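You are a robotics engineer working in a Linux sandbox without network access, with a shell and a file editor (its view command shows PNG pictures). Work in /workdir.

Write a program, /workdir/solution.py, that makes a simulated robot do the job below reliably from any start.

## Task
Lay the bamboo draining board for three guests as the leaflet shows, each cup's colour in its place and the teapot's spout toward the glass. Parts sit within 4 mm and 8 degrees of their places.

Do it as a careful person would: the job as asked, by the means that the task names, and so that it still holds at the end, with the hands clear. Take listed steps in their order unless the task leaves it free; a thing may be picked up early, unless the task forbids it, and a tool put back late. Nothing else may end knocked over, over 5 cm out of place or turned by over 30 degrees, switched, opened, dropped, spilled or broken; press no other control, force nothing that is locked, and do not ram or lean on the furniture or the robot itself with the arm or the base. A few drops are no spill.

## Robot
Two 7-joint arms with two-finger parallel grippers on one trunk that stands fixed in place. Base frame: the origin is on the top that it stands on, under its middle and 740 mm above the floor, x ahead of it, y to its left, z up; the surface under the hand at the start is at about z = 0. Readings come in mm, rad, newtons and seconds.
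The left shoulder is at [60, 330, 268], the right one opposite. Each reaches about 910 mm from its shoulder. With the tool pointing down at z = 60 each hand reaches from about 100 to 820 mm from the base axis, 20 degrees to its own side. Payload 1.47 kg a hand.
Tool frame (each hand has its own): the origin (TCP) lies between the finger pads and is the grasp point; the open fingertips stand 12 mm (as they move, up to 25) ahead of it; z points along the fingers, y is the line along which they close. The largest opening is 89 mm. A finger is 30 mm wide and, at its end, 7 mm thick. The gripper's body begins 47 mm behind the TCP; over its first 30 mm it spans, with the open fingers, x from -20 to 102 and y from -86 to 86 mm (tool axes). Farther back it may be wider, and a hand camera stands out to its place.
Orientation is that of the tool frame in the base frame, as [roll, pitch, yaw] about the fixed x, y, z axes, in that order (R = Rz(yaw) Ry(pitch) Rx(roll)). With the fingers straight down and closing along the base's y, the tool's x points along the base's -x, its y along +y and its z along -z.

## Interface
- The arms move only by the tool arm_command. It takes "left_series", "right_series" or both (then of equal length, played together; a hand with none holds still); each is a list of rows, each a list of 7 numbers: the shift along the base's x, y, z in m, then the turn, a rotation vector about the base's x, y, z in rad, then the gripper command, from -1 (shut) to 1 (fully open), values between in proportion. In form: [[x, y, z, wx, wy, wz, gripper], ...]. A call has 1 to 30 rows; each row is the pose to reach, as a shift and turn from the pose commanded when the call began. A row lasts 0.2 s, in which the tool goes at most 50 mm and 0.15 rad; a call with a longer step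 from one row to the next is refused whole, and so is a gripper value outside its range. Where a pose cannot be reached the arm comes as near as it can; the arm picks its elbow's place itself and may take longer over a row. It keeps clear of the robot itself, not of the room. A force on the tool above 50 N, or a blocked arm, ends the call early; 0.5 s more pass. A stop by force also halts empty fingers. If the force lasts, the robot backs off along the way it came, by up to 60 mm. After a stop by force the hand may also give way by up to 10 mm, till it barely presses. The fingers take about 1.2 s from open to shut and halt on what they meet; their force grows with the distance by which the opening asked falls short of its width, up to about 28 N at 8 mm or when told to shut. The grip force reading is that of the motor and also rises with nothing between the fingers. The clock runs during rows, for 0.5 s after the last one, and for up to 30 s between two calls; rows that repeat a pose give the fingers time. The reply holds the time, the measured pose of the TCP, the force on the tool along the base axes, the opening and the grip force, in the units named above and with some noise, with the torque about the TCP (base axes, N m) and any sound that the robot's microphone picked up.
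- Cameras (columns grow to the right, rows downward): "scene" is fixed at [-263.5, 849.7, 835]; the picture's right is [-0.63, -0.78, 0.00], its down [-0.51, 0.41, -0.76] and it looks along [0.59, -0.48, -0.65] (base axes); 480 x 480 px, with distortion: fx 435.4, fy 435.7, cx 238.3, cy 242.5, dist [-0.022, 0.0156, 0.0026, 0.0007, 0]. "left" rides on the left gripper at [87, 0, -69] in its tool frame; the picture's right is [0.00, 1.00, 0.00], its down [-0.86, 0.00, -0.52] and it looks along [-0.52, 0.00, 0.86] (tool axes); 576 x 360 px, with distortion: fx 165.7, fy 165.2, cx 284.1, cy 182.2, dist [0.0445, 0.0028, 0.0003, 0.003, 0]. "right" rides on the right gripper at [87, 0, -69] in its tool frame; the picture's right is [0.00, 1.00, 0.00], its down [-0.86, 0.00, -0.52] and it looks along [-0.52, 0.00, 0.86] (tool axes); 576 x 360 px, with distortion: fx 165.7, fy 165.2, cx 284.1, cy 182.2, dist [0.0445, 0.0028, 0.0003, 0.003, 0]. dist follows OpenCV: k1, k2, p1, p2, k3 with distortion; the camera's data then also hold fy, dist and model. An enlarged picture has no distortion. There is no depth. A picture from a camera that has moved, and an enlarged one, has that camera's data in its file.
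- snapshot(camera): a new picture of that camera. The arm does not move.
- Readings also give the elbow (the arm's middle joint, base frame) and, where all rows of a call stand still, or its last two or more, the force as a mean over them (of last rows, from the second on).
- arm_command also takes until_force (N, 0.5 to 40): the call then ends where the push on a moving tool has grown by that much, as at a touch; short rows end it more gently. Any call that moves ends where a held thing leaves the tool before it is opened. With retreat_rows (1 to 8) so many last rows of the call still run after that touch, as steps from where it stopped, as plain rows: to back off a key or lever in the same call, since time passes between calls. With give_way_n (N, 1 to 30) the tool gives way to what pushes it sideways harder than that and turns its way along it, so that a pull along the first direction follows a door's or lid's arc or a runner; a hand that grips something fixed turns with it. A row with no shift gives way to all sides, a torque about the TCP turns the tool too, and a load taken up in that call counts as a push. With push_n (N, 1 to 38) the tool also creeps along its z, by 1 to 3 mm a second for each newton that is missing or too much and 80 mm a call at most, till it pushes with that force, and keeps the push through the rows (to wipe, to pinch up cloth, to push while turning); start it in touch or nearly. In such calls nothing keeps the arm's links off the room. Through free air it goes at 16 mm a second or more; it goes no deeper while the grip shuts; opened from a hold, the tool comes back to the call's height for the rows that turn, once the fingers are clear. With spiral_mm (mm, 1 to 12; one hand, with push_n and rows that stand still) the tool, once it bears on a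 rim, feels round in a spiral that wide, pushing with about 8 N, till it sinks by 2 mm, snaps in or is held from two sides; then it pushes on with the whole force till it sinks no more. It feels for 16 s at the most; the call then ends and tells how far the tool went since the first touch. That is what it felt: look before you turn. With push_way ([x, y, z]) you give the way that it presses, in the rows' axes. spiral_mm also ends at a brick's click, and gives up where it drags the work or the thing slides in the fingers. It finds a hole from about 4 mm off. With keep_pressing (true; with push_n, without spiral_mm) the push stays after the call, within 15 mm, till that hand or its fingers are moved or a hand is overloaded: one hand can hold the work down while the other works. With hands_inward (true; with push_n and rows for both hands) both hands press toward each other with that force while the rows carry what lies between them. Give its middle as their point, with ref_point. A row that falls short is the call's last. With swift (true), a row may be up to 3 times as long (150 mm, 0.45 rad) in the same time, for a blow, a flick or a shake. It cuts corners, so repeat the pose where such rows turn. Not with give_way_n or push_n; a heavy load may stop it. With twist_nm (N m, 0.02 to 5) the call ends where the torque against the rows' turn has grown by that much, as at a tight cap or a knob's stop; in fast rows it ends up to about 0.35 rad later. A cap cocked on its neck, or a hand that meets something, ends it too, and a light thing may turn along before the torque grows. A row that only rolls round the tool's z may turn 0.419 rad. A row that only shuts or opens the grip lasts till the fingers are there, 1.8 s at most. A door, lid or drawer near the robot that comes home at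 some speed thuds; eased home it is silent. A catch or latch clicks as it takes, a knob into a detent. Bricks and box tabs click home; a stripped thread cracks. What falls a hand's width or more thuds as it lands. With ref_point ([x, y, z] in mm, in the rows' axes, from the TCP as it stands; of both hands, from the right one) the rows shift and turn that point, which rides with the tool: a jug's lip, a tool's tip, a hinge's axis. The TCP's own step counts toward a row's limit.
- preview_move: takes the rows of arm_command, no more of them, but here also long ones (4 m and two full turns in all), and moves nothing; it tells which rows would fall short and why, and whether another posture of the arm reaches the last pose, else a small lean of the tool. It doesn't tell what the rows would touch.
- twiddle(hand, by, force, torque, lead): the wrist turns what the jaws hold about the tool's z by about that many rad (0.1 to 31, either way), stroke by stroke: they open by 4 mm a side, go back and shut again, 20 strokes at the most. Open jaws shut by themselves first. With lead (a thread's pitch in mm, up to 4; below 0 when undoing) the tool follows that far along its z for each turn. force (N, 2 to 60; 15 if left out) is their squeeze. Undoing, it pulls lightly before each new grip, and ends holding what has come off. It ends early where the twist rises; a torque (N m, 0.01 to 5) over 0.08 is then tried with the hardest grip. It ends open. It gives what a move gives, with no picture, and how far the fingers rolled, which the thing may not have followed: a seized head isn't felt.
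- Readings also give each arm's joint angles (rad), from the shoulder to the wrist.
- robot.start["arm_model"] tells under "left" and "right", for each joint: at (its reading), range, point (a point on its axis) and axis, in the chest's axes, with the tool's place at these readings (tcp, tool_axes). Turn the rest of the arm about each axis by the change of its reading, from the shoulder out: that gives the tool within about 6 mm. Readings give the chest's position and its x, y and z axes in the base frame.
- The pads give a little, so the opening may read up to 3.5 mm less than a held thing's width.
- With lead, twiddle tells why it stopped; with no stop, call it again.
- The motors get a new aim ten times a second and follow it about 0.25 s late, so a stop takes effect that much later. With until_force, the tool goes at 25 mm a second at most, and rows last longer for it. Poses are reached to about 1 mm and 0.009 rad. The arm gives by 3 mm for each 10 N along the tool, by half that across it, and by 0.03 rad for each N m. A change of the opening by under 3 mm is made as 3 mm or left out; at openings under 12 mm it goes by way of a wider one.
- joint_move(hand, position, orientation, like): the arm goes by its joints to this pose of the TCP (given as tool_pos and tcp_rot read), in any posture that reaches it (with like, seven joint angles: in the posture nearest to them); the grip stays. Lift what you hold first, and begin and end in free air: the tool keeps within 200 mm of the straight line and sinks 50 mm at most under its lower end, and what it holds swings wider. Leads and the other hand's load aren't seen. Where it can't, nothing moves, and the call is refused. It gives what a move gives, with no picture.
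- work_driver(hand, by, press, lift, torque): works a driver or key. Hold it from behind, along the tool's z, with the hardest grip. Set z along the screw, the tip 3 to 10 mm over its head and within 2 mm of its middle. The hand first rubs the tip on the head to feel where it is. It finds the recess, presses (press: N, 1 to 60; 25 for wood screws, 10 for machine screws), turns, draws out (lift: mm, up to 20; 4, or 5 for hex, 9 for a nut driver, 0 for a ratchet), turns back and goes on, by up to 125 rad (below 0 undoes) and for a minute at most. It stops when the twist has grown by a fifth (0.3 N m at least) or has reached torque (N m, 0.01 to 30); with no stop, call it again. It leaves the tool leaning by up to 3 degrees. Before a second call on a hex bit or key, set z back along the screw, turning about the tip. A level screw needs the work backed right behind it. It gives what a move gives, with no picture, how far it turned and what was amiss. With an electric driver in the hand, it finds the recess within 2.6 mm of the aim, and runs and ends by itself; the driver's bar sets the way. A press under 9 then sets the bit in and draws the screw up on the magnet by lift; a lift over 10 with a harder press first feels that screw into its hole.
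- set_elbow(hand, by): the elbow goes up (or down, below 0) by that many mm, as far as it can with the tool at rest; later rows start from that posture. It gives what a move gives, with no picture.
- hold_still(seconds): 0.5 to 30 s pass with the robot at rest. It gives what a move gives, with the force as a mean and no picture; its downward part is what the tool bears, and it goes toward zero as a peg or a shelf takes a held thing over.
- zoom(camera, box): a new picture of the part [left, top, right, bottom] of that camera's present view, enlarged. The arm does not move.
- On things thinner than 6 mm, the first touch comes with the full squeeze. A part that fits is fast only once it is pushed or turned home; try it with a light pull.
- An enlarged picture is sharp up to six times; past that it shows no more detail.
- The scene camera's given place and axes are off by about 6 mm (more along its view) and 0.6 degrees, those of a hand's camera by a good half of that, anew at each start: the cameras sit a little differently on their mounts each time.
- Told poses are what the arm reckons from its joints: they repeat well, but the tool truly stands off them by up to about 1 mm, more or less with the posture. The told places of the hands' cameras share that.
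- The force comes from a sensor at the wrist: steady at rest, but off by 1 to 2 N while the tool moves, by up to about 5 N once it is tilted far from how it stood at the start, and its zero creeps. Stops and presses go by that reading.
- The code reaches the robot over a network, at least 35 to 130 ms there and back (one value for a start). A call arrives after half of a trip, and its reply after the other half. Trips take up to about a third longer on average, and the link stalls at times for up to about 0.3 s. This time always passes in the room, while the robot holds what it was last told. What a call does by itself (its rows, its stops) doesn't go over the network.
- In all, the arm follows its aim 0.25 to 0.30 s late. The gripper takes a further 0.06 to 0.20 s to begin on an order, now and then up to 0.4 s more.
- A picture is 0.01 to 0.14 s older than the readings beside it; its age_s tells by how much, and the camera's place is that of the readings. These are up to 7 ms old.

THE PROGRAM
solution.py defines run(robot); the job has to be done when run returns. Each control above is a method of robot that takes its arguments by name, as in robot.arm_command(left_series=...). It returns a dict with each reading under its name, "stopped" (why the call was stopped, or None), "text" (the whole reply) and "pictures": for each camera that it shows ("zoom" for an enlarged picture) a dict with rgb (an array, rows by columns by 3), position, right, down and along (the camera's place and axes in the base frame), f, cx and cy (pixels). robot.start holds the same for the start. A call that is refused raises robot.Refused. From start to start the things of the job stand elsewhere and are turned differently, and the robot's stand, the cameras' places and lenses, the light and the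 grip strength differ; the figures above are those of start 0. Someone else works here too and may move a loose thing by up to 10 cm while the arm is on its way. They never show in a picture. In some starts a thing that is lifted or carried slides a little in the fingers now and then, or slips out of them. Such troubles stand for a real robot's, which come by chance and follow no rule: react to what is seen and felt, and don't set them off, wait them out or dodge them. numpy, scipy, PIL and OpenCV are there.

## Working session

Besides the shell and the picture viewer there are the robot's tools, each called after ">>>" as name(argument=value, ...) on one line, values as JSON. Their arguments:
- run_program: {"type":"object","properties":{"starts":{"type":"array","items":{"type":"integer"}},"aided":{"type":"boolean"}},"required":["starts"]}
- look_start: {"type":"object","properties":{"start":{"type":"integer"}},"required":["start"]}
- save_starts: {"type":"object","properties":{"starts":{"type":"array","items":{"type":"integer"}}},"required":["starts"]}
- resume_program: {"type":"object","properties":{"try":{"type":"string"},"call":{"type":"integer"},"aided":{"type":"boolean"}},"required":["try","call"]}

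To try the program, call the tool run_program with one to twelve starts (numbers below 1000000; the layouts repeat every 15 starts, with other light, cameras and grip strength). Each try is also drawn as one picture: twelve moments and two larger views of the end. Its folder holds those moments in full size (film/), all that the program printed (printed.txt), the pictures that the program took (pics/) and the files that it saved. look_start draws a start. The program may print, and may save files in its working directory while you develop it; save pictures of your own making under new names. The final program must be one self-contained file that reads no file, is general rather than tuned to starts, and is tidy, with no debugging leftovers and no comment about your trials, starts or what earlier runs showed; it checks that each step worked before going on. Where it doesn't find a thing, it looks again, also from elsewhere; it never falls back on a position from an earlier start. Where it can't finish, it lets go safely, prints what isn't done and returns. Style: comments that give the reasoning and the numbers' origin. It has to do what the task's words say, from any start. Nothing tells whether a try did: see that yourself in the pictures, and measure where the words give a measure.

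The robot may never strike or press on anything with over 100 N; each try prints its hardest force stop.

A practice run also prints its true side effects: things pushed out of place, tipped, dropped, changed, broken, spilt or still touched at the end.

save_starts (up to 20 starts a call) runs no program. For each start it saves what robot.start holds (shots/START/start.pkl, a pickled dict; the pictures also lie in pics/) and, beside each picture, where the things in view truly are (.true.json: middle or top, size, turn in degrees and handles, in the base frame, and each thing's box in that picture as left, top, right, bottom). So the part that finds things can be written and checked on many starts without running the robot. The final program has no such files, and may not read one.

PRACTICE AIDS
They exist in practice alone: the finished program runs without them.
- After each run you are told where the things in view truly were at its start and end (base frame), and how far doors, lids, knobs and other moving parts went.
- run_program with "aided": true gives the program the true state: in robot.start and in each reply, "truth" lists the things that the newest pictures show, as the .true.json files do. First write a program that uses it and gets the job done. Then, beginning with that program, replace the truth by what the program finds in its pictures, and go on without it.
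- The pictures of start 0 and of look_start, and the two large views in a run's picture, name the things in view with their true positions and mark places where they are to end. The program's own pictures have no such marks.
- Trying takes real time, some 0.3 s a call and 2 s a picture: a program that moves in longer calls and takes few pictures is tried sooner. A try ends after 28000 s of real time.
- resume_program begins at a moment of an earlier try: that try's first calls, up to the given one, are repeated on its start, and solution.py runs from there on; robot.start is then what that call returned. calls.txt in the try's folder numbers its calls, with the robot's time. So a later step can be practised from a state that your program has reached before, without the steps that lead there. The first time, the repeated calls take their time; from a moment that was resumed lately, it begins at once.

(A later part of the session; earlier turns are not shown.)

```bash
cd /workdir && sed -n 1,620p solution.py
```

```text
"""Lay a bamboo tea draining board for three guests, as its leaflet shows.

The parts stand anywhere on the table, and each goes into a seat that leaves
1 to 2.5 mm of play.  The program works in three stages:

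1. Survey.  The hand cameras look all round from above.  The board, the leaflet
   and the parts are found by fitting their outlines to the pictures' edges, the
   cups are told apart by colour, and each camera's mount is measured on the board.
2. Laying.  In the leaflet's order, each part is measured again as the hand comes
   down on it, then in the fingers, and then against a fresh look at its seat, so
   that the camera's errors drop out.  It is lowered to a touch, and looked at
   once it is let go.  A part that one grip can't take all the way is set down on
   the table in between, for another grip or the other hand.
3. Inspection.  Everything on the board is measured from all round.

Whatever goes amiss (a part is moved, slides, falls or lands on its seat's edge)
only changes what is known of the scene; the next step is chosen from that.
"""

import copy
import itertools
from collections import Counter
from dataclasses import dataclass
from functools import cache, cached_property

import cv2
import numpy as np
from scipy import fft, ndimage
from scipy.spatial import ConvexHull
from scipy.spatial.transform import Rotation

# ---------------------------------------------------------------------------
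# Geometry.  Lengths are in mm, angles in rad, poses are 4 x 4 matrices.
# ---------------------------------------------------------------------------

UP = np.array([0.0, 0.0, 1.0])


def pose_of(position=(0, 0, 0), turn=(0, 0, 0)):
    pose = np.eye(4)
    pose[:3, :3] = Rotation.from_rotvec(turn).as_matrix()
    pose[:3, 3] = position
    return pose


def upright(x, y, z=0.0, yaw=0.0):
    return pose_of((x, y, z), (0, 0, yaw))


def raised(pose, by):
    return upright(0, 0, by) @ pose


def apply(pose, points):
    return np.asarray(points, float) @ pose[:3, :3].T + pose[:3, 3]


def inverse(pose):
    return np.linalg.inv(pose)


def nudged(pose, step):
    """The pose shifted by step[:3] and turned about its own origin by step[3:]."""
    moved = pose_of(pose[:3, 3] + step[:3], step[3:])
    moved[:3, :3] = moved[:3, :3] @ pose[:3, :3]
    return moved


def yaw_of(pose):
    return np.arctan2(pose[1, 0], pose[0, 0])


def tilt_of(pose):
    return np.arccos(np.clip(pose[2, 2], -1, 1))


def apart(a, b):
    """Distance between two poses as seen from above."""
    return np.hypot(*(a[:2, 3] - b[:2, 3]))


def wrap(angle, period=2 * np.pi):
    return (angle + period / 2) % period - period / 2


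def corners(box):
    """The eight corners of a box given as (x0, x1, y0, y1, z0, z1)."""
    return np.array(list(itertools.product(box[0:2], box[2:4], box[4:6])), float)


# An outline is an array with one row for each edge point: its place, its
# tangent, and +1 / -1 / 0 for a brighter left side / right side / either.

def circle(radius, z, centre=(0, 0), bright=0, spacing=2.0):
    angle = np.linspace(0, 2 * np.pi, max(16, int(2 * np.pi * radius / spacing)), endpoint=False)
    cos, sin, one = np.cos(angle), np.sin(angle), np.ones_like(angle)
    return np.c_[centre[0] + radius * cos, centre[1] + radius * sin, z * one, -sin, cos, 0 * one, bright * one]


def segment(start, end, bright=0, spacing=2.0):
    start, end = np.array(start, float), np.array(end, float)
    length = np.linalg.norm(end - start)
    count = max(1, int(length / spacing))
    points = start + np.outer((np.arange(count) + 0.5) / count, end - start)
    return np.c_[points, np.tile((end - start) / length, (count, 1)), np.full(count, bright)]


def polygon(ends, bright=0, spacing=2.0):
    return np.vstack([segment(a, b, bright, spacing) for a, b in zip(ends, ends[1:] + ends[:1])])


def rectangle(length, width, z, centre=(0, 0), bright=0, spacing=2.0):
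    return polygon([(centre[0] + i * length / 2, centre[1] + j * width / 2, z)
                    for i, j in ((-1, -1), (1, -1), (1, 1), (-1, 1))], bright, spacing)


def silhouette(points, eye):
    """The outline of a convex body against what lies behind it, with a point for each millimetre."""
    sight = points - eye
    middle = sight.mean(axis=0)
    axes = Rotation.align_vectors([UP], [middle])[0].as_matrix()
    # A guess may put the body right at the eye, where perspective would make its outline endless.
    flat = (sight @ axes[:2].T) / np.maximum(sight @ axes[2] / np.linalg.norm(middle), 0.3)[:, None]
    ring = cv2.convexHull(flat.astype(np.float32), returnPoints=False)[:, 0]
    ring = np.r_[ring, ring[0]]
    way = np.r_[0, np.cumsum(np.linalg.norm(np.diff(flat[ring], axis=0), axis=1))]
    sight = np.array([np.interp(np.arange(0, way[-1], 1.0), way, column) for column in sight[ring].T]).T
    rays = sight / np.linalg.norm(sight, axis=1, keepdims=True)
    along = np.roll(rays, -1, axis=0) - np.roll(rays, 1, axis=0)
    return np.c_[eye + sight, along / np.linalg.norm(along, axis=1, keepdims=True), np.zeros(len(sight))]


def carried(pose, outline):
    return np.c_[apply(pose, outline[:, :3]), outline[:, 3:6] @ pose[:3, :3].T, outline[:, 6]]



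# ---------------------------------------------------------------------------
# The things of the job.  Their sizes are measured from close pictures; each
# has its origin in the middle of its foot, and z up.
# ---------------------------------------------------------------------------

@dataclass(eq=False)
class Shape:
    edges: np.ndarray        # its sharp edges
    body: list               # blocks that enclose it: (x, y, half length, half width, rounding, top, slant toward y)
    width: float = 0.0       # between the pads, as the gripper reads it
    tips: float = 0.0        # how high over its foot the fingertips go
    period: float = 0.0      # the turn after which it looks the same; 0 if it is round
    grain: float = 1.0       # of the grid on which it is searched for
    skirt: np.ndarray = None  # edges at the foot of a wall, which show only from their right side
    inner: np.ndarray = None  # edges that show through a clear wall, faintly and so only from close by
    tubes: np.ndarray = None  # an outline of centre lines, with a radius in the last column
    skin: list = ()          # points all over each convex piece of it, where its edges alone would tell too little
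    plan: np.ndarray = None  # the level outline that is searched for; by default the edges level with the first
    # Of a part that has fallen over: what it is after a quarter turn of its x upward, and that shape's pose in
    # this one; and for that turn, where the pads go (x, z) and how the tool leans.
    righted: "Shape" = None
    stands: np.ndarray = None
    slant: tuple = None

    def __post_init__(self):
        if self.plan is None:
            self.plan = self.edges[self.edges[:, 2] == self.edges[:1, 2]]

    @property
    def height(self):
        return max(block[5] for block in self.body)

    @property
    def radius(self):
        return max(np.hypot(abs(x) + length, abs(y) + width) + rounding
                   for x, y, length, width, rounding, *_ in self.body)

    @property
    def turns(self):
        """The turns that leave it the same; of a round one, every 15 degrees."""
        return [upright(0, 0, 0, turn) for turn in np.arange(0, 6.28, self.period or np.pi / 12)]

    @cached_property
    def hulls(self):
        """For each block, points round its bottom and its top."""
        ring = circle(1.0, 0.0)[:, :2] @ pose_of(turn=(0, 0, 0.01))[:2, :2]
        return [np.array([(u, v + slant * z, z) for u, v in (x, y) + np.sign(ring) * (length, width) + rounding * ring
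                          for z in (0, top)]) for x, y, length, width, rounding, top, slant in self.body]

    @cached_property
    def faces(self):
        """The planes round each piece of the skin, set back by 0.4 mm so that a piece doesn't hide its own surface."""
        return [np.unique(ConvexHull(piece).equations.round(6), axis=0) + (0, 0, 0, 0.4) for piece in self.skin]

    def off_skin(self, pose, eye, outline, reach):
        """The points whose rays miss the skin, as far as so many times their own distance from the eye."""
        points, eye = apply(inverse(pose), outline[:, :3]), apply(inverse(pose), eye)
        clear = np.ones(len(points), bool)
        for planes in self.faces:
            rate = (points - eye) @ planes[:, :3].T
            meets = -(planes @ (*eye, 1)) / (rate + 1e-12)
            enters, leaves = np.where(rate < 0, meets, 0).max(axis=1), np.where(rate > 0, meets, np.inf).min(axis=1)
            clear &= enters > np.minimum(leaves, reach)
        return outline[clear]

    def turned_like(self, pose, other):
        """Of the poses in which it looks the same, the one that is turned most nearly like the other."""
        turn = yaw_of(inverse(pose) @ other)
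        return pose @ upright(0, 0, 0, turn - wrap(turn, self.period) if self.period else turn)

    def tube_outline(self, pose, eye):
        """Round tubes have no edges; their sides lie square to the line of sight."""
        lines = carried(pose, self.tubes)
        side = np.cross(lines[:, 3:6], lines[:, :3] - eye)
        side *= lines[:, 6:] / np.linalg.norm(side, axis=1, keepdims=True)
        outline = np.vstack([np.c_[lines[:, :3] + sign * side, lines[:, 3:6], np.zeros(len(lines))]
                             for sign in (-1, 1)])
        # Behind the belly they are hidden, and before it they are clay on clay.
        sight = outline[:, :3] - eye
        miss = np.linalg.norm(np.cross(sight, apply(pose, BELLY) - eye), axis=1) / np.linalg.norm(sight, axis=1)
        return outline[miss > self.width / 2 + 3]

    def outline_from(self, pose, eye):
        outlines = [carried(pose, self.edges)]
        if self.skirt is not None:
            skirt = carried(pose, self.skirt)
            sight = eye - skirt[:, :3]
            facing = (np.cross(skirt[:, 3:6], pose[:3, 2]) * sight).sum(axis=1) / np.linalg.norm(sight, axis=1)
            outlines.append(skirt[facing > 0.15])
        if self.tubes is not None:
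            outlines.append(self.tube_outline(pose, eye))
        outlines = [self.off_skin(pose, eye, np.vstack(outlines), 1)]
        # Where one piece is seen against another, its silhouette hardly shows.
        outlines += [self.off_skin(pose, eye, silhouette(apply(pose, piece), eye), 2) for piece in self.skin]
        if self.inner is not None and np.linalg.norm(eye - pose[:3, 3]) < 170:
            outlines.append(carried(pose, self.inner))
        return np.vstack(outlines)


def drum(radius, top, x=0.0, y=0.0):
    return x, y, 0.0, 0.0, radius, top, 0.0


def slab(length, width, top, x=0.0, y=0.0, slant=0.0):
    return x, y, length / 2, width / 2, 0.0, top, slant


def rim(outer, inner, z):
    return np.vstack([circle(outer, z, spacing=1.5), circle(inner, z, spacing=1.5)])


def turned(side):
    """The skin of a round body.  Its side has a list of (radius, z) for each convex piece."""
    return [np.vstack([circle(radius, z, spacing=radius / 6)[:, :3] for radius, z in piece]) for piece in side]


def fallen(shape, side, tilt):
    """A round part as it lies, tilted so far: the origin is under its middle, and x points to its top.

    In the slanted grip the pads' lower corners lie 19 mm under their middles, and once the part
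    stands the camera comes down to 39 mm under the TCP, so the pads go up to 38 mm up the part.
    """
    stands = pose_of(turn=(0, tilt, 0)) @ pose_of((0, 0, -shape.height / 2))
    stands = raised(stands, -apply(stands, np.vstack(turned(side)))[:, 2].min())
    skin, width = [apply(stands, piece) for piece in turned(side)], 2 * np.vstack(side)[:, 0].max()
    points = np.vstack(skin)
    widest = points[ConvexHull(points[:, :2]).vertices]
    widest[:, 2] = level = widest[:, 2].mean()
    edges, righted = carried(stands, shape.edges), shape
    x, _, z = apply(stands, (0, 0, min(38, shape.height)))
    if tilt > 2:
        # Bottom up, it shows its foot.  A turn of 80 degrees takes it past where it would fall back.
        edges, righted = carried(stands, circle(*side[0][0], spacing=1.5)), fallen(shape, side, tilt - 1.4)
        x, stands = 0.0, stands @ inverse(righted.stands)
    return Shape(edges, [slab(2 * abs(points[:, 0]).max(), width, points[:, 2].max())], width=width,
                 tips=max(level - 12, 4), period=2 * np.pi * (tilt < np.pi), grain=width / 14, skin=skin,
                 plan=polygon(list(widest)), righted=righted, stands=stands, slant=(x, max(z, 23), -np.pi / 4))


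def tube(joints):
    """A centre line through these (x, z, radius) in the teapot's middle plane."""
    return np.vstack([np.c_[line[:, :6], np.linspace(a[2], b[2], len(line))]
                      for a, b in zip(joints, joints[1:])
                      for line in [segment((a[0], 0, a[1]), (b[0], 0, b[1]), spacing=1.5)]])


BOARD_TOP, POCKET_FLOOR = 35.0, 29.0
BELLY = (0, 0, 28)
JAR_SIDE = [[(22.4, 0), (23.4, 10), (25.8, 34), (25.4, 46), (20.6, 58), (19.1, 72.5)]]
GLASS_SIDE = [[(20.3, 0), (22.4, 2), (25.2, 6), (26.6, 10), (28, 18), (28.9, 27), (28, 46), (26.9, 66)]]
AROMA_CUP_SIDE = [[(12, 0), (14, 6), (15.4, 14), (16.2, 22), (16.5, 50)]]
TASTING_CUP_SIDE = [[(11.3, 0), (19, 12), (22.3, 20), (24.5, 31)]]
SIEVE_SIDE = [[(15, 0), (29.5, 16), (29.5, 26)]]
KNOB = [(5.6, 17), (7, 20), (7.1, 24.5), (4, 28.9)]
LID_SIDE = [[(14, 0), (15.6, 1.7), (15.6, 8)], [(21, 7), (21, 8.5), (15.5, 12), (4, 15)], KNOB]
SPOUT = [(30, 19, 6.0), (41, 26, 5.0), (46, 39, 3.9), (52, 47, 3.2)]
HANDLE = [(-40 + 12 * np.cos(angle), 29 + 12 * np.sin(angle), 2.8) for angle in np.radians(np.arange(45, 316, 15))]

# The board's x runs to the robot's right and its y away from the robot.  Its
# top is brighter than the table and than the pockets, which tells the pockets'
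# rims from their floors' edges.  The drain slots are too narrow to measure by.
BOARD = Shape(np.vstack([rectangle(360, 220, BOARD_TOP, bright=1, spacing=3)]
                        + [circle(radius, BOARD_TOP, (x, 48), -1)
                           for x, radius in ((-118, 25.2), (0, 30.2), (118, 22.2))]
                        + [rectangle(102.4, 54.4, BOARD_TOP, (x, -66), -1, 3) for x in (-113, 0, 113)]),
              [slab(360, 220, BOARD_TOP)], period=2 * np.pi, grain=3.0)

# The leaflet is an A3 sheet that leans back on a stand; its origin is the middle of its lower edge.
SHEET = [(-210, 0, 0), (210, 0, 0), (210, 134, 265), (-210, 134, 265)]
LEAFLET = Shape(polygon(SHEET, 1, 4), [slab(420, 196, 265, y=97, slant=134 / 265)], period=2 * np.pi, grain=3.0)

# The fingertips stop short of whatever the part is to stand in, and the pads cover its widest place.
JAR = Shape(circle(19.1, 72.5, spacing=1.0), [drum(26, 60), drum(20, 73)], width=50, tips=25,
            skirt=np.vstack([circle(18, 61, bright=1, spacing=0.5), circle(20.1, 61, spacing=1.0),
                             circle(22.4, 0, spacing=1.0)]))
< truncated lines 313-333 >
...tips=8, period=np.pi, grain=1.5,
                 righted=ON_END, stands=pose_of((-50, 0, 8.5), (0, np.pi / 2, 0)), slant=(30, 22, -np.pi / 4))

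# A round part that tips over rests on the stretch of its side under its weight; a bowl may land on its rim as well.
LYING = {kind: [fallen(kind, side, tilt) for tilt in tilts] for kind, side, tilts in (
    (JAR, JAR_SIDE, [1.6]), (GLASS, GLASS_SIDE, [1.53]), (AROMA_CUP, AROMA_CUP_SIDE, [1.55]),
    (TASTING_CUP, TASTING_CUP_SIDE, [1.0, np.pi]), (SIEVE, SIEVE_SIDE, [0.84, np.pi]), (LID, LID_SIDE, [2.27]))}

# The robot's own stand: both arms' columns, and the camera pole with its drum and plate.
STAND = Shape(np.zeros((0, 7)), [drum(62, 340, 60, 330), drum(62, 340, 60, -330), drum(52, 75, -5),
                                 slab(202, 60, 112, -29), drum(25, 900, -10)])
# The table is 1400 by 850 mm, with the board near its middle and a wall at its left end.
TABLE_HALF, TABLE_FRONT = 690.0, 760.0
WALL = Shape(np.zeros((0, 7)), [slab(3000, 100, 2000, y=50)])

# The guests' colours from the left, as log(green / red) and log(blue / green) inside a cup.
# A colour cast moves these by up to 0.2, under half of the way from one to another.
TINTS = {"green": (0.4, -0.38), "white": (0.0, -0.1), "blue": (0.58, 0.63)}

# The leaflet's steps in their order: the part, its shape, what it stands on,
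# its foot's place on that, and how deep it sinks in there.  The teapot's x is
# its spout, and the glass lies toward the board's +x.
STEPS = ([("leaf jar", JAR, "board", (-118, 48, POCKET_FLOOR), 6),
          ("pot rest", REST, "board", (0, 48, POCKET_FLOOR), 6),
          ("glass", GLASS, "board", (118, 48, POCKET_FLOOR), 6),
          ("teapot", TEAPOT, "pot rest", (0, 0, 13), 5),
          ("sieve", SIEVE, "glass", (0, 0, 50.2), 16),
          ("lid", LID, "teapot", (0, 0, 42.6), 7)]
         + [(f"{guest} cups' coaster", COASTER, "board", (113 * (k - 1), -66, POCKET_FLOOR), 6)
            for k, guest in enumerate(TINTS)]
         + [(f"{guest} aroma cup", AROMA_CUP, f"{guest} cups' coaster", (-26, 0, 12.1), 5) for guest in TINTS]
         + [(f"{guest} tasting cup", TASTING_CUP, f"{guest} cups' coaster", (26, 0, 12.1), 5) for guest in TINTS])

# ---------------------------------------------------------------------------
# Seeing.  Everything is found by its edges: they hold under any light.
# ---------------------------------------------------------------------------

def camera_pose(picture):
    axes = np.array([picture["right"], picture["down"], picture["along"]]).T
    return pose_of(picture["position"], Rotation.from_matrix(axes).as_rotvec())


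def slopes(image, blur):
    smooth = cv2.GaussianBlur(image, (0, 0), blur)
    return cv2.Sobel(smooth, cv2.CV_32F, 1, 0, scale=1 / 8), cv2.Sobel(smooth, cv2.CV_32F, 0, 1, scale=1 / 8)


def faint_slope(squares):
    """The slope at which an edge counts half.  Most pixels show plain surfaces, so the median is the grain's."""
    return 0.5 + 2.5 * np.sqrt(np.median(squares))


class View:
    """An enlarged (and so undistorted) picture of a hand camera."""

    def __init__(self, picture, tool, opening, mount):
        self.rgb = picture["rgb"]
        self.tool, self.told = tool, camera_pose(picture)
        self.camera = self.told @ mount
        self.f, self.centre = picture["f"], np.array([picture["cx"], picture["cy"]])
        gx, gy = slopes(self.rgb.astype(np.float32), 1.0)
        self.faint = faint_slope((gx ** 2 + gy ** 2).sum(axis=2))
        self.free = np.zeros(self.rgb.shape[:2], np.uint8)
        self.free[3:-3, 3:-3] = 1
        for box in finger_boxes(opening) + HAND_BOXES[:1]:
            self.hide(self.free, apply(tool, corners(box)))

    @property
    def eye(self):
        return self.camera[:3, 3]

    def project(self, points):
        """Pixels and depths of points of the base frame."""
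        local = (points - self.eye) @ self.camera[:3, :3]
        depth = local[..., 2]
        return self.centre + self.f * local[..., :2] / np.maximum(depth, 1e-3)[..., None], depth

    def hide(self, mask, points):
        """Clear the part of the mask that the hull of these points covers."""
        pixels, depth = self.project(points)
        if (depth > 5).sum() > 2:
            hull = cv2.convexHull(np.round(pixels[depth > 5]).astype(np.int32))
            cv2.fillConvexPoly(mask, hull, 0)
            cv2.polylines(mask, [hull], True, 0, 7)

    def behind(self, hulls):
        """The same view, less what the given bodies hide."""
        other = copy.copy(self)
        other.free = self.free.copy()
        for hull in hulls:
            other.hide(other.free, hull)
        return other

    def within(self, frame):
        """The same view, for points that are given in another frame."""
        other = copy.copy(self)
        other.camera = inverse(frame) @ self.camera
        return other

    def shows(self, points):
        pixels, depth = self.project(points)
        height, width = self.free.shape
        column = np.clip(np.round(pixels[..., 0]), 0, width - 1).astype(int)
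        row = np.clip(np.round(pixels[..., 1]), 0, height - 1).astype(int)
        return (depth > 10) & (self.free[row, column] > 0)

    def across(self, outline, offsets):
        """The colour slopes across and along an outline, at these pixel offsets to its side."""
        pixels = self.project(outline[:, :3])[0]
        along = self.project(outline[:, :3] + 0.1 * outline[:, 3:6])[0] - pixels
        along /= np.linalg.norm(along, axis=1, keepdims=True) + 1e-12
        left = np.c_[along[:, 1], -along[:, 0]]
        spots = (pixels[:, None] + offsets[None, :, None] * left[:, None]).astype(np.float32)
        # The slopes are worked out afresh for just this patch, since a survey holds a hundred pictures at once.
        x0, y0 = np.maximum(spots.min(axis=(0, 1)) - 5, 0).astype(int).tolist()
        x1, y1 = (spots.max(axis=(0, 1)) + 7).astype(int)
        gx, gy = (cv2.remap(g, spots[..., 0] - x0, spots[..., 1] - y0, cv2.INTER_LINEAR)
                  for g in slopes(self.rgb[y0:y1, x0:x1].astype(np.float32), 1.0))
        return (gx * left[:, None, :1] + gy * left[:, None, 1:],
                gx * along[:, None, :1] + gy * along[:, None, 1:], left)

    def probe(self, outline, reach):
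        """For each edge point in sight, the picture's nearest edge within reach (mm).

        Gives the points, how their pixels move across the edge as they move,
        the pixel offsets to the edges found, and weights.
        """
        outline = outline[self.shows(outline[:, :3])]
        if len(outline) == 0:
            return np.zeros((0, 3)), np.zeros((0, 3)), np.zeros(0), np.zeros(0)
        pixels, depth = self.project(outline[:, :3])
        span = np.clip(reach * self.f / depth, 1.5, 60)
        offsets = np.arange(-np.ceil(span.max()) - 1, np.ceil(span.max()) + 2)
        slope, _, left = self.across(outline, offsets)
        size = np.linalg.norm(slope, axis=2)
        inner = size[:, 1:-1]
        peak = (inner >= size[:, :-2]) & (inner > size[:, 2:]) & (np.abs(offsets[1:-1]) <= span[:, None])
        peak &= slope[:, 1:-1].sum(axis=2) * outline[:, 6:] >= 0
        best = (inner * peak * np.exp(-(offsets[1:-1] / span[:, None]) ** 2)).argmax(axis=1)
        rows = np.arange(len(outline))
        before, at, after = (size[rows, best + k] for k in range(3))
        found = peak[rows, best]
        offset = offsets[best + 1] + found * 0.5 * (before - after) / np.minimum(before - 2 * at + after, -1e-9)
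        ray = (pixels - self.centre) / self.f
        rate = (self.f / depth)[:, None] * np.c_[left, -(left * ray).sum(axis=1)] @ self.camera[:3, :3].T
        return outline[:, :3], rate, offset * found, found * at ** 2 / (at ** 2 + self.faint ** 2)

    def agreement(self, outline):
        """For each edge point in sight: near 1 on an edge of its direction, near 0 by chance."""
        outline = outline[self.shows(outline[:, :3])]
        if len(outline) == 0:
            return np.zeros(0)
        across, along, _ = self.across(outline, np.array([-0.5, 0.0, 0.5]))
        across, along = (across ** 2).sum(axis=(1, 2)), (along ** 2).sum(axis=(1, 2))
        return (across - along) / (across + along + 3 * self.faint ** 2)

    def from_above(self, grid):
        """The edges on a level grid of points, and how much this picture counts at each.

        An edge is a complex number of up to unit size at twice its normal's
        angle, which makes it the same whichever side is the brighter.
        """
        step = grid[0, 1, 0] - grid[0, 0, 0]
        pixels, depth = self.project(grid)
        rise = self.eye[2] - grid[0, 0, 2]
        # Pixels to a grid step, in the direction that perspective shortens most.
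        detail = step * self.f * rise / np.maximum(depth * np.linalg.norm(grid - self.eye, axis=2), 1)
        weight = ndimage.minimum_filter(self.shows(grid), 5) * np.clip(1.4 * detail - 0.4, 0, 1)
        if not weight.any():
            return 0.0, 0.0
        image = cv2.GaussianBlur(self.rgb.astype(np.float32), (0, 0), 0.4 * np.median(detail[weight > 0]))
        gx, gy = slopes(cv2.remap(image, pixels.astype(np.float32), None, cv2.INTER_LINEAR), 0.7)
        squares = (gx ** 2 + gy ** 2).sum(axis=2)
        return weight * ((gx + 1j * gy) ** 2).sum(axis=2) / (squares + faint_slope(squares[weight > 0]) ** 2), weight


def edge_map(views, grid):
    """The mean of the pictures' edges on a level grid.  Only edges at that height agree between pictures."""
    total, weights = np.zeros(grid.shape[:2], np.complex64), np.full(grid.shape[:2], 0.3)
    for view in views:
        shown = ndimage.binary_dilation(view.shows(grid[::12, ::12]))
        if shown.any():
            part = tuple(slice(12 * cut.start, 12 * cut.stop) for cut in ndimage.find_objects(shown.astype(int))[0])
            edges, weight = view.from_above(grid[part])
            total[part] += edges
            weights[part] += weight
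    return total / weights.astype(np.float32)


def search(shape, views, area, count, floor=0.0, yaws=None):
    """The likeliest poses of a shape that stands upright on a floor, within an area (x0, x1, y0, y1)."""
    step, edges = shape.grain, shape.plan
    reach = np.hypot(edges[:, 0], edges[:, 1]).max()
    margin = int(reach / step) + 4
    xs, ys = (low + step * (np.arange(fft.next_fast_len(int((high - low) / step) + 2 * margin + 1)) - margin)
              for low, high in (area[:2], area[2:]))
    grid = np.stack(np.broadcast_arrays(xs, ys[:, None], floor + edges[0, 2]), axis=2)
    spectrum = fft.fft2(edge_map(views, grid))
    if yaws is None:
        # In turns that move the farthest edge by two grid steps; a teapot's rim is round like a cup's.
        yaws = np.arange(0, shape.period, 2 * step / reach) if shape.period and shape.tubes is None else [0.0]
    best, best_yaw = np.full(spectrum.shape, -1.0), np.zeros(spectrum.shape)
    for yaw in yaws:
        turned = carried(upright(0, 0, 0, yaw), edges)
        columns, rows = np.round(turned[:, :2] / step).astype(int).T
        template = np.zeros_like(spectrum)
        np.add.at(template, (rows, columns), -(turned[:, 3] + 1j * turned[:, 4]) ** 2)
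        score = fft.ifft2(spectrum * fft.fft2(template).conj()).real
        best_yaw[score > best] = yaw
        best = np.maximum(best, score)
    best[(ys < area[2]) | (ys > area[3])] = -1
    best[:, (xs < area[0]) | (xs > area[1])] = -1
    peaks = np.argwhere((best == ndimage.maximum_filter(best, 21)) & (best > 0.05 * len(edges)))
    return [upright(xs[column], ys[row], floor, best_yaw[row, column])
            for row, column in sorted(peaks, key=lambda peak: -best[tuple(peak)])[:count]]


def robust_step(jacobian, offset, weight, spread, so_far, scale):
    """One Gauss-Newton step that disregards offsets well over scale (pixels).

    spread tells how far each unknown is likely to lie from its first guess,
    and so_far how far it has gone already.
    """
    step, trust = np.zeros(len(spread)), weight
    for _ in range(6):
        weighted = jacobian.T * trust
        step = np.linalg.solve(weighted @ jacobian + np.diag(1 / spread ** 2),
                               weighted @ offset - so_far / spread ** 2)
        trust = weight / (1 + ((offset - jacobian @ step) / scale) ** 2) ** 2
    return step


def rigid_jacobian(points, rate, origin):
    return np.c_[rate, np.cross(points - origin, rate)]


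def fit(shape, pose, views, spread, reaches=(2.5, 1.5, 1.0, 0.6)):
    """The pose, near the given one, at which a shape's edges lie on those of the pictures."""
    spread, so_far = np.maximum(spread * (1, 1, 1, 1, 1, shape.period > 0), 1e-6), np.zeros(6)
    for reach in reaches if views else ():
        points, rate, offset, weight = (np.concatenate(column) for column in zip(
            *(view.probe(shape.outline_from(pose, view.eye), reach) for view in views)))
        if weight.sum() < 5:
            break
        scale = np.maximum(0.6, 0.4 * reach * np.linalg.norm(rate, axis=1))
        step = robust_step(rigid_jacobian(points, rate, pose[:3, 3]), offset, weight, spread, so_far, scale)
        pose, so_far = nudged(pose, step), so_far + step
    return pose


def support(shape, pose, views):
    """How well the pictures bear a pose out (0 to 1), and how much of the shape they show (1: all, once)."""
    outlines = [shape.outline_from(pose, view.eye) for view in views]
    values = np.concatenate([view.agreement(outline) for view, outline in zip(views, outlines)])
    return (values.mean() if len(values) else 0.0), len(values) / max(len(outlines[0]), 1)


def showing(shape, pose, views):
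    return [view for view in views if view.shows(apply(pose, shape.plan[::4, :3])).any()]


def spout_turned(shape, pose, views):
    """The teapot's pose turned so that its spout and handle lie on those of the pictures."""
    def score(turned):
        values = np.concatenate([view.agreement(shape.tube_outline(turned, view.eye)) for view in views])
        return values.sum() / (len(values) + 30)
    return max((pose @ upright(0, 0, 0, yaw) for yaw in np.radians(np.arange(0, 360, 2))), key=score)


# How far a fit may go along and about x, y and z: on its floor, at any height, or tipped as well.
FLAT = np.array([3, 3, 0, 0, 0, 0.05])
UPRIGHT = np.array([3, 3, 3, 0, 0, 0.05])
ASKEW = np.array([3, 3, 3, 0.1, 0.1, 0.05])


def best_fit(shape, guesses, views, freedom, reaches=(2.5, 1.5, 1.0, 0.6)):
    """The best pose that a fit reaches from these guesses, its support, and how much of it shows."""
    best = None, 0.0, 0.0
    for guess in guesses if views else []:
        if shape.tubes is not None:
            guess = spout_turned(shape, fit(shape, guess, views, freedom, reaches), views)
        pose = shape.turned_like(fit(shape, guess, views, freedom, reaches), guess)
        score, seen = support(shape, pose, views)
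        if best[0] is None or score > best[1]:
            best = pose, score, seen
    return best
```

```bash
cd /workdir && sed -n 310,336p solution.py; echo ......; sed -n 620,1050p solution.py
```

```text
JAR = Shape(circle(19.1, 72.5, spacing=1.0), [drum(26, 60), drum(20, 73)], width=50, tips=25,
            skirt=np.vstack([circle(18, 61, bright=1, spacing=0.5), circle(20.1, 61, spacing=1.0),
                             circle(22.4, 0, spacing=1.0)]))
REST = Shape(rim(29, 20.2, 18), [drum(29, 18)], width=58, tips=8)
GLASS = Shape(rim(26.9, 23.8, 66), [drum(29, 66)], width=58, tips=18, skin=turned(GLASS_SIDE),
              inner=rim(25.9, 22.9, 7.7))
TEAPOT = Shape(rim(19.9, 16.8, 50), [drum(29, 50), slab(112, 12, 50)], width=58, tips=15, period=2 * np.pi,
               tubes=np.vstack([tube(SPOUT), tube(HANDLE)]))
MOUTH = Shape(circle(16.8, 50, spacing=1.0), [])
LID = Shape(np.vstack([circle(21, 8.8, spacing=1.0), circle(4, 28.9, spacing=1.0)]), [drum(21, 16), drum(7.5, 29)],
            width=14.5, tips=18, skirt=circle(21, 7, spacing=1.0), skin=turned([KNOB]))
SIEVE = Shape(rim(29.4, 26.3, 26), [drum(29.5, 26)], width=59, tips=18.5)
HOLLOWS = Shape(np.vstack([circle(13.6, 17, (-26, 0)), circle(13.6, 17, (26, 0))]), [])
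COASTER = Shape(np.vstack([rectangle(99.3, 51.3, 17), HOLLOWS.edges]), [slab(100, 52, 17)],
                width=52, tips=8, period=np.pi, grain=1.5)
AROMA_CUP = Shape(rim(16.5, 13.4, 50), [drum(16.5, 50)], width=33, tips=26)
TASTING_CUP = Shape(rim(24.5, 21.4, 31), [drum(24.5, 31)], width=49, tips=18)

# A coaster that slips may land on its face.  It is turned back in two quarter turns, held 20 mm from
# one end, and stands on the other in between; the camera is on the lower side only while it stands.
ON_END = Shape(rectangle(16.3, 51.3, 100), [slab(17, 52, 100)], width=52, tips=60, period=2 * np.pi, grain=1.5,
               skin=[corners((-8.5, 8.5, -26, 26, 0, 100))],
               righted=COASTER, stands=pose_of((-8.5, 0, 50), (0, np.pi / 2, 0)), slant=(13.5, 80, np.pi / 4))
UPTURNED = Shape(rectangle(99.3, 51.3, 17), COASTER.body, width=52, tips=8, period=np.pi, grain=1.5,
                 righted=ON_END, stands=pose_of((-50, 0, 8.5), (0, np.pi / 2, 0)), slant=(30, 22, -np.pi / 4))

# A round part that tips over rests on the stretch of its side under its weight; a bowl may land on its rim as well.
......

def refit_lying(shape, pose, views):
    """Try the neighbouring poses: a fit to a part on its side easily takes one end, or a shoulder, for the other."""
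    steps = [upright(*step)
             for step in ((0, 0, 0, np.pi), (10, 0), (-10, 0), (0, 5), (0, -5), (0, 0, 0, 0.3), (0, 0, 0, -0.3))]
    if pose[2, 3] > 0:
        # On the board, either end or both may lie in a pocket, 6 mm lower.
        steps += [upright(0, 0, -6), pose_of((4, 0, -3), (0, -0.25, 0)), pose_of((-4, 0, -3), (0, 0.25, 0))]
    # From above, a bowl looks much the same whichever way it lies.
    tries = [pose @ upright(0, 0, 0, turn) for turn in np.arange(0, shape.period + 0.1, np.pi / 4)[:8]]
    best = pose, 0.0
    while True:
        other = best_fit(shape, [fit(shape, guess, views, 3 * FLAT, (8, 5, 3)) for guess in tries], views, ASKEW)
        if other[1] < max(best[1] + 0.03, 0.2):
            return best[0]
        best, tries = other, [upright(*other[0][:2, 3], pose[2, 3], yaw_of(other[0])) @ step for step in steps]


def tipped_ways(shape, pose, eye):
    """Guesses that look alike from this eye, for a part that leans on its seat's edge or has slid in the fingers.

    A rim is 3 mm wide, so a fit from farther off than 2 mm would take one of its edges for the other.
    """
    top = pose_of((0, 0, shape.edges[0, 2]))
    sight = eye - (pose @ top)[:3, 3]
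    return [nudged(pose @ top, (*(sight * rise / sight[2]), *turn, 0)) @ inverse(top) for rise in (-8, -4, 0, 4, 8)
            for turn in ((0, 0), (0.15, 0), (-0.15, 0), (0, 0.15), (0, -0.15))]


def slid_ways(pose):
    """Guesses for a part that has sunk between the pads, or has been pushed up between them."""
    return [raised(pose, rise) for rise in range(-27, 21, 3)]


def swivelled_ways(pose, tool, opening):
    """Guesses for a part that has turned between the pads, about their middles or their corners."""
    hinges = [tool @ pose_of((x, 0, fingertip(opening) - 6)) for x in (-10, 0, 10)]
    return [hinge @ pose_of(turn=(0, angle, 0)) @ inverse(hinge) @ pose
            for hinge in hinges for angle in np.arange(-1.5, 1.6, 0.15)]


def tint_inside(shape, pose, views):
    """A cup's colour as in TINTS.  Its rim often glares white, its inside does not."""
    points = apply(pose, np.vstack([circle(share * shape.width / 2, shape.height)[:, :3] for share in (0.2, 0.4, 0.6)]))
    colours = np.vstack([view.rgb[rows, columns] for view in views
                         for columns, rows in [np.round(view.project(points[view.shows(points)])[0]).astype(int).T]])
    colours = colours[colours.max(axis=1) < 250]
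    return np.median(np.diff(np.log(colours + 10.0)), axis=0) if len(colours) else np.array(TINTS["white"])


def fit_mount(board, pose, views):
    """How a hand camera truly sits on its mount, from views of the board with the wrist turned.

    The board lies level at a known height, which gives the camera's height and
    tilt; that it must not seem to move as the wrist turns gives the rest.
    """
    # The mount is said to be off by some 4 mm and 0.35 degrees.
    spread = np.array([50, 50, 1e-6, 1e-6, 1e-6, 0.1, 4, 4, 5, 0.007, 0.007, 0.007])
    mount, so_far = np.eye(4), np.zeros(12)
    for reach in (12, 8, 6, 4, 3, 2, 1.5, 1, 0.7):
        blocks = []
        for view in views:
            view.camera = view.told @ mount
            points, rate, offset, weight = view.probe(board.outline_from(pose, view.eye), reach)
            of_camera = -rigid_jacobian(points, rate, view.eye) @ np.kron(np.eye(2), view.told[:3, :3])
            blocks.append((np.c_[rigid_jacobian(points, rate, pose[:3, 3]), of_camera], offset, weight))
        jacobian, offset, weight = (np.concatenate(column) for column in zip(*blocks))
        scale = np.maximum(0.6, 0.4 * reach * np.linalg.norm(jacobian[:, :3], axis=1))
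        step = robust_step(jacobian, offset, weight, spread, so_far, scale)
        pose, mount, so_far = nudged(pose, step[:6]), nudged(mount, step[6:]), so_far + step
    for view in views:
        view.camera = view.told @ mount
    return mount, pose



# ---------------------------------------------------------------------------
# The arms.
# ---------------------------------------------------------------------------

FULL_OPENING = 88.9
# From robot.start["arm_model"]: the links, and where the wrist's centre lies from the TCP.
UPPER_ARM, FOREARM, WRIST_BACK, WRIST_ASIDE = 297.7, 351.2, 247.0, 76.0
ARM_SPAN = (140.0, 644.0)  # shoulder to wrist: its 134 to 649 mm less a margin
MAX_AZIMUTH = 1.15         # farther round, a raised arm comes near the trunk, the other arm or the wall
MAX_TWIST = 2.9            # the last joint ends at 3.05
LINK_RADIUS = 65.0


class Trouble(Exception):
    """A step did not work.  The job goes on from what is seen next."""


class OutOfReach(Trouble):
    pass


class NoRoom(Trouble):
    pass


def fingertip(opening):
    """How far the fingertips stand ahead of the TCP.

    They swing on 55 mm links: 12 mm when wide open, 25 mm when nearly shut.
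    """
    return np.sqrt(55 ** 2 - ((opening - 17) / 2) ** 2) - 29.6


def finger_boxes(opening):
    """Both fingers with their linkage, as boxes in the tool frame (from side views)."""
    inner, tip = opening / 2, fingertip(opening)
    one = [(-15, 15, inner, inner + 7, tip - 12, tip),
           (-15, 15, inner, inner + 15, tip - 42, tip - 12),
           (-13, 13, inner - 2, inner + 22, tip - 56, tip - 42),
           (-10, 10, inner - 8, inner + 36, tip - 68, tip - 54),
           (-10, 10, inner - 8, 57 + opening / 3, tip - 90, tip - 66)]
    return one + [(x0, x1, -y1, -y0, z0, z1) for x0, x1, y0, y1, z0, z1 in one]


# The gripper's body in two steps, the block on its back, the camera, its bracket and the wrist.
HAND_BOXES = [(-26, 26, -52, 52, -85, -47), (-38, 38, -52, 52, -180, -85), (-57, -33, -17, 17, -127, -85),
              (66, 102, -22, 22, -90, -47), (38, 90, -12, 12, -135, -75), (-48, 48, -48, 48, -300, -180)]


@cache
def hand_points(opening):
    """Points at most 14 mm apart all over the hand, in the tool frame."""
    points = []
    for box in finger_boxes(opening) + HAND_BOXES:
        low, high = np.array(box[::2]), np.array(box[1::2])
        grid = np.array(list(itertools.product(*(np.linspace(a, b, int((b - a) / 14) + 2) for a, b in zip(low, high)))))
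        points.append(grid[((grid == low) | (grid == high)).any(axis=1)])
    return np.vstack(points)


def tool_pose(position, heading, lean=0.0):
    """The tool pointing down, its camera looking along heading.

    lean tips it about the line along which the fingers close, so the pads stay
    upright; above 0 it brings the camera's side down.
    """
    return upright(*position, heading) @ pose_of(turn=(0, np.pi - lean, 0))


class Arm:
    """One arm with its gripper and camera.

    A stance is (radius, azimuth, height, twist, lean) about the arm's own
    column; twist is 0 with the camera on the far side.  With the elbow on top
    each of these is close to one joint's work, so a move by the joints passes
    through blends of the two stances.
    """

    def __init__(self, robot, side):
        self.robot, self.side = robot, side
        self.outward = 1 if side == "left" else -1
        start = robot.start
        self.shoulder = np.array(start["arm_model"][side]["point"][0]) + start["chest position"]
        self.lens = start["pictures"][side]
        self.mount = np.eye(4)
        self.read(start)
        self.aim, self.asked = self.pose, self.opening
        self.camera_on_tool = inverse(self.pose) @ camera_pose(self.lens)

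    def read(self, reply):
        self.pose = pose_of(reply[self.side + "_tool_pos"],
                            Rotation.from_euler("xyz", reply[self.side + "_tcp_rot"]).as_rotvec())
        self.opening = reply[self.side + "_grip_width"]
        self.stopped = reply["stopped"]

    @property
    def is_empty(self):
        """Fingers with nothing between them reach the opening that they are asked for."""
        return self.opening < self.asked + 1 or "left the tool" in (self.stopped or "")

    def stance_of(self, tool):
        x, y = tool[:2, 3] - self.shoulder[:2]
        azimuth = np.arctan2(y, x)
        twist = wrap(np.arctan2(-tool[0, 1], tool[1, 1]) - azimuth - np.pi)
        return np.array([np.hypot(x, y), azimuth, tool[2, 3], twist, np.arctan2(-tool[2, 0], -tool[2, 2])])

    def tool_at(self, stance):
        radius, azimuth, height, twist, lean = stance
        x, y = self.shoulder[:2] + radius * np.array([np.cos(azimuth), np.sin(azimuth)])
        return tool_pose((x, y, height), azimuth + np.pi + twist, lean)

    def stretch(self, x, y):
        """How far a point lies off where this arm works most easily: 400 mm out, and ahead rather than aside."""
        radius, azimuth, *_ = self.stance_of(tool_pose((x, y, 0), 0))
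        return abs(radius - 400) + radius * max(0, abs(azimuth) - MAX_AZIMUTH) * 2

    def wrist_at(self, tool):
        behind = apply(tool, (0, 0, -WRIST_BACK))
        home = (self.shoulder - behind) * (1, 1, 0)
        home -= tool[:3, 2] * (home @ tool[:3, 2])
        return behind + WRIST_ASIDE * home / np.linalg.norm(home)

    def slack(self, tool):
        """How far the wrist is inside its reach at this pose; below 0 if it is outside."""
        span = np.linalg.norm(self.wrist_at(tool) - self.shoulder)
        return min(span - ARM_SPAN[0], ARM_SPAN[1] - span)

    def link_points(self, tool):
        """The elbow and the forearm's middle, for a pose within reach."""
        wrist = self.wrist_at(tool)
        span = np.linalg.norm(wrist - self.shoulder)
        ahead = (wrist - self.shoulder) / span
        outward = (tool[:3, 3] - self.shoulder) * (1, 1, 0)
        over = np.cross(np.cross(outward, UP), ahead)
        along = (span ** 2 + UPPER_ARM ** 2 - FOREARM ** 2) / (2 * span)
        elbow = self.shoulder + along * ahead + np.sqrt(UPPER_ARM ** 2 - along ** 2) * over / np.linalg.norm(over)
        return np.array([elbow, (elbow + wrist) / 2])

    def bend(self, tool):
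        """How far the tool is bent from the forearm toward the robot, as seen from the side.

        At 0 two joints line up.  A move beyond that flips the wrist, and the tool then strays far from its way.
        """
        elbow, middle = self.link_points(tool)
        axis = np.cross(UP, tool[:3, 3] - self.shoulder)
        inward = np.cross(axis / np.linalg.norm(axis), middle - elbow)
        return np.arctan2(tool[:3, 2] @ inward, tool[:3, 2] @ (middle - elbow))

    def go(self, tool, control, **arguments):
        """Have this control of the robot bring the tool to a pose; tells whether it got there."""
        try:
            self.read(control(**arguments))
        except self.robot.Refused:
            raise OutOfReach(f"the {self.side} arm finds no way") from None
        # Poses are reached to about 1 mm; after a stop or a shortfall the robot counts from where it is.
        arrived = self.stopped is None and np.linalg.norm(self.pose[:3, 3] - tool[:3, 3]) < 4
        self.aim = tool if arrived else self.pose
        return arrived

    def swing(self, tool):
        """Go by the joints, to the posture with the elbow on top: rows would let it drift sideways."""
        _, azimuth, _, twist, _ = self.stance_of(tool)
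        # The right arm is the left one's mirror image, so its joints count the other way.
        like = [-self.outward * azimuth, 0.0, 0.0, 2.0, 0.0, 1.2, self.outward * twist]
        if not self.go(tool, self.robot.joint_move, hand=self.side, position=tool[:3, 3].tolist(),
                       orientation=Rotation.from_matrix(tool[:3, :3]).as_euler("xyz").tolist(),
                       like=[float(angle) for angle in like]):
            raise Trouble(f"the {self.side} arm stopped on its way")

    def rows(self, tool, step):
        """A straight way to this pose, in rows of at most step (mm) and 0.1 rad."""
        shift = tool[:3, 3] - self.aim[:3, 3]
        turn = Rotation.from_matrix(tool[:3, :3] @ self.aim[:3, :3].T).as_rotvec()
        count = min(30, 1 + int(max(np.linalg.norm(shift) / step, np.linalg.norm(turn) / 0.1)))
        grip = float(np.clip(2 * self.asked / FULL_OPENING - 1, -1, 1))
        return {self.side + "_series": [[*(shift * k / count / 1000).tolist(), *(turn * k / count).tolist(), grip]
                                        for k in range(1, count + 1)]}

    def reaches(self, tool):
        return "every row is in reach" in self.robot.preview_move(**self.rows(tool, 45))["text"]

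    def slide(self, tool, step=40.0, **options):
        """Go straight to a pose; tells whether the hand got there."""
        return self.go(tool, self.robot.arm_command, **self.rows(tool, step), **options)

    def grip(self, opening):
        self.asked = opening
        if abs(opening - self.opening) > 1:
            self.slide(self.aim)

    def zoom(self, box):
        picture = self.robot.zoom(camera=self.side, box=[int(round(side)) for side in box])["pictures"]["zoom"]
        return View(picture, self.pose, self.opening, self.mount)

    def look_wide(self, times):
        """The picture's upper two thirds (the hand fills the rest), in parts enlarged so many times."""
        height, width = np.array(self.lens["rgb"].shape[:2]) / times
        return [self.zoom([column * width, row * height, (column + 1) * width, (row + 1) * height])
                for row in range(int(np.ceil(times * 2 / 3))) for column in range(times)]

    def look_at(self, points):
        """A list of one picture, enlarged just enough to hold these points; empty if they are out of sight."""
        local = apply(inverse(self.pose @ self.camera_on_tool @ self.mount), points)
        local = local[local[:, 2] > 10]
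        if len(local) == 0:
            return []
        ray = np.clip(local[:, :2] / local[:, 2:], -2, 2)
        ray *= 1 + self.lens["dist"][0] * (ray ** 2).sum(axis=1, keepdims=True)
        pixels = ray * self.lens["f"] + (self.lens["cx"], self.lens["cy"])
        size = np.array(self.lens["rgb"].shape[1::-1], float)
        # The gripper's body fills the lowest sixth of the picture.
        low, high = np.maximum(pixels.min(axis=0), 0), np.minimum(pixels.max(axis=0), size * (1, 5 / 6))
        if (high - low).min() < 3:
            return []
        half = size / 2 * max(1 / 6, *((high - low) / size))
        middle = np.clip((low + high) / 2, half, size - half)
        return [self.zoom([*(middle - half), *(middle + half)])]


# ---------------------------------------------------------------------------
# What stands where.
# ---------------------------------------------------------------------------

# Support for a pose: bare wood gives up to 0.3, a round thing of another kind
# up to 0.6, and the thing itself from 0.6 in deep shade to nearly 1.
THERE, FOUND, SURE = 0.4, 0.5, 0.8
# From close by, bare wood gives under 0.1, and a dark part in the hand's shade as little as 0.3.
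GONE = 0.22
# A part on its side is told by its silhouette, and any two straight edges side by side give that up to 0.55;
# only the lid's is too unlike them.
FOUND_LYING = 0.58
# A coaster's underside is a plain oblong of nearly a pocket's size, and an empty pocket gives it up to 0.6.
FOUND_UPTURNED = 0.65


class Thing:
    """A thing with the pose that it was last seen in, kept relative to whatever carries it."""

    def __init__(self, name, shape, pose=None, base=None, seat=None, sink=0.0):
        self.name, self.kind, self.base, self.seat, self.sink = name, shape, base, seat, sink
        self.shape = shape  # its kind, unless it lies on its side
        self.carrier, self.offset = None, pose

    @property
    def pose(self):
        return self.offset if self.carrier is None else self.carrier.pose @ self.offset

    def put(self, pose, carrier=None):
        self.carrier, self.offset = carrier, pose if carrier is None else inverse(carrier.pose) @ pose

    @property
    def state(self):
        return self.shape, self.carrier, self.offset

    @state.setter
    def state(self, state):
        self.shape, self.carrier, self.offset = state

    def swap(self, other):
        self.state, other.state = other.state, self.state

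    @property
    def has_fallen(self):
        return self.shape is not self.kind

    def stand_up(self):
        """Count a held part as righted, with the end upward from which the hand has come."""
        shape = self.shape
        offsets = [self.offset @ turn @ shape.stands for turn in shape.turns]
        self.shape, self.offset = shape.righted, min(offsets, key=lambda offset: offset[2, 2])

    @property
    def footing(self):
        """The pose that a grip goes by: upright pads can take a round part however it leans, but not a coaster."""
        if self.kind is COASTER:
            return self.pose
        x, y, z = self.pose[:3, 3]
        # A fallen part is held so low down that the fingertips can't follow it into a pocket.
        floor = BOARD_TOP if self.has_fallen and z > BOARD_TOP / 2 else 0.0
        return upright(x, y, max(z, floor), yaw_of(self.pose))

    @property
    def goal(self):
        return self.base.pose @ self.seat

    def sits(self, pose):
        """Seats have 1.2 to 2.5 mm of play and are 5 mm deep or more, so a part on their edge is high or askew."""
        error = inverse(self.goal) @ self.shape.turned_like(pose, self.goal)
        return (np.hypot(*error[:2, 3]) < 3.5 and -4 < error[2, 3] < 2.5
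                and tilt_of(error) < np.radians(3.5) and abs(yaw_of(error)) < np.radians(5))

    @property
    def is_home(self):
        return self.base is None or (self.carrier is self.base and self.base.is_home and self.sits(self.pose))

    def seen_at(self, pose):
        """The height of a seat's floor, or of the table, is known better than a picture tells."""
        if self.base.is_home and not self.has_fallen and self.sits(pose):
            self.put(upright(*pose[:2, 3], self.goal[2, 3], yaw_of(pose)), self.base)
        elif self.shape in LYING.get(self.kind, []) and pose[2, 3] < 3 and tilt_of(pose) < 0.15:
            self.put(upright(*pose[:2, 3], 0, yaw_of(pose)))
        else:
            self.put(pose)

    @property
    def points(self):
        return apply(self.pose, np.vstack(self.shape.hulls))

    @property
    def surround(self):
        """What a picture of it should hold."""
        return 1.2 * self.points - 0.2 * self.points.mean(axis=0)

    def blocks(self):
        """Its body in the base frame, as rows like those of Shape.body with the yaw added."""
        pose, rows = self.pose, []
        for (x, y, length, width, rounding, top, slant), hull in zip(self.shape.body, self.shape.hulls):
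            askew = top / 2 * np.sin(tilt_of(pose))
            rows.append((*apply(pose, (x, y, top / 2))[:2], length, width, rounding + askew,
                         apply(pose, hull)[:, 2].max(), slant, yaw_of(pose)))
        return rows


def gap(points, blocks):
    """The least distance from these points to the blocks: 100 mm at most, 0 or less inside.

    The blocks are solid down to the table.
    """
    def sideways(points, blocks):
        x, y, length, width, rounding, _, slant, yaw = blocks.T
        dx, dy, cos, sin = points[:, :1] - x, points[:, 1:2] - y, np.cos(yaw), np.sin(yaw)
        along, across = dx * cos + dy * sin, dy * cos - dx * sin - slant * points[:, 2:]
        return np.hypot(np.maximum(abs(along) - length, 0), np.maximum(abs(across) - width, 0)) - rounding

    middle = points.mean(axis=0, keepdims=True)
    near = blocks[sideways(middle, blocks)[0] < np.linalg.norm(points - middle, axis=1).max() + 100]
    aside, above = sideways(points, near), points[:, 2:] - near[:, 5]
    return np.where(above > 0, np.hypot(np.maximum(aside, 0), above), aside).min(initial=100.0)


def around(pose, reach):
    x, y = pose[:2, 3]
    return x - reach, x + reach, y - reach, y + reach


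class Scene:
    def __init__(self):
        self.stand, self.wall = Thing("stand", STAND, np.eye(4)), Thing("wall", WALL)
        self.board, self.leaflet = Thing("board", BOARD), Thing("leaflet", LEAFLET)
        named = {"board": self.board}
        for name, shape, base, place, sink in STEPS:
            named[name] = Thing(name, shape, None, named[base], upright(*place), sink)
        self.parts = [named[step[0]] for step in STEPS]
        self.table = self.last_loss = None
        self.begun = False  # until a part has been picked up, all are on the table
```

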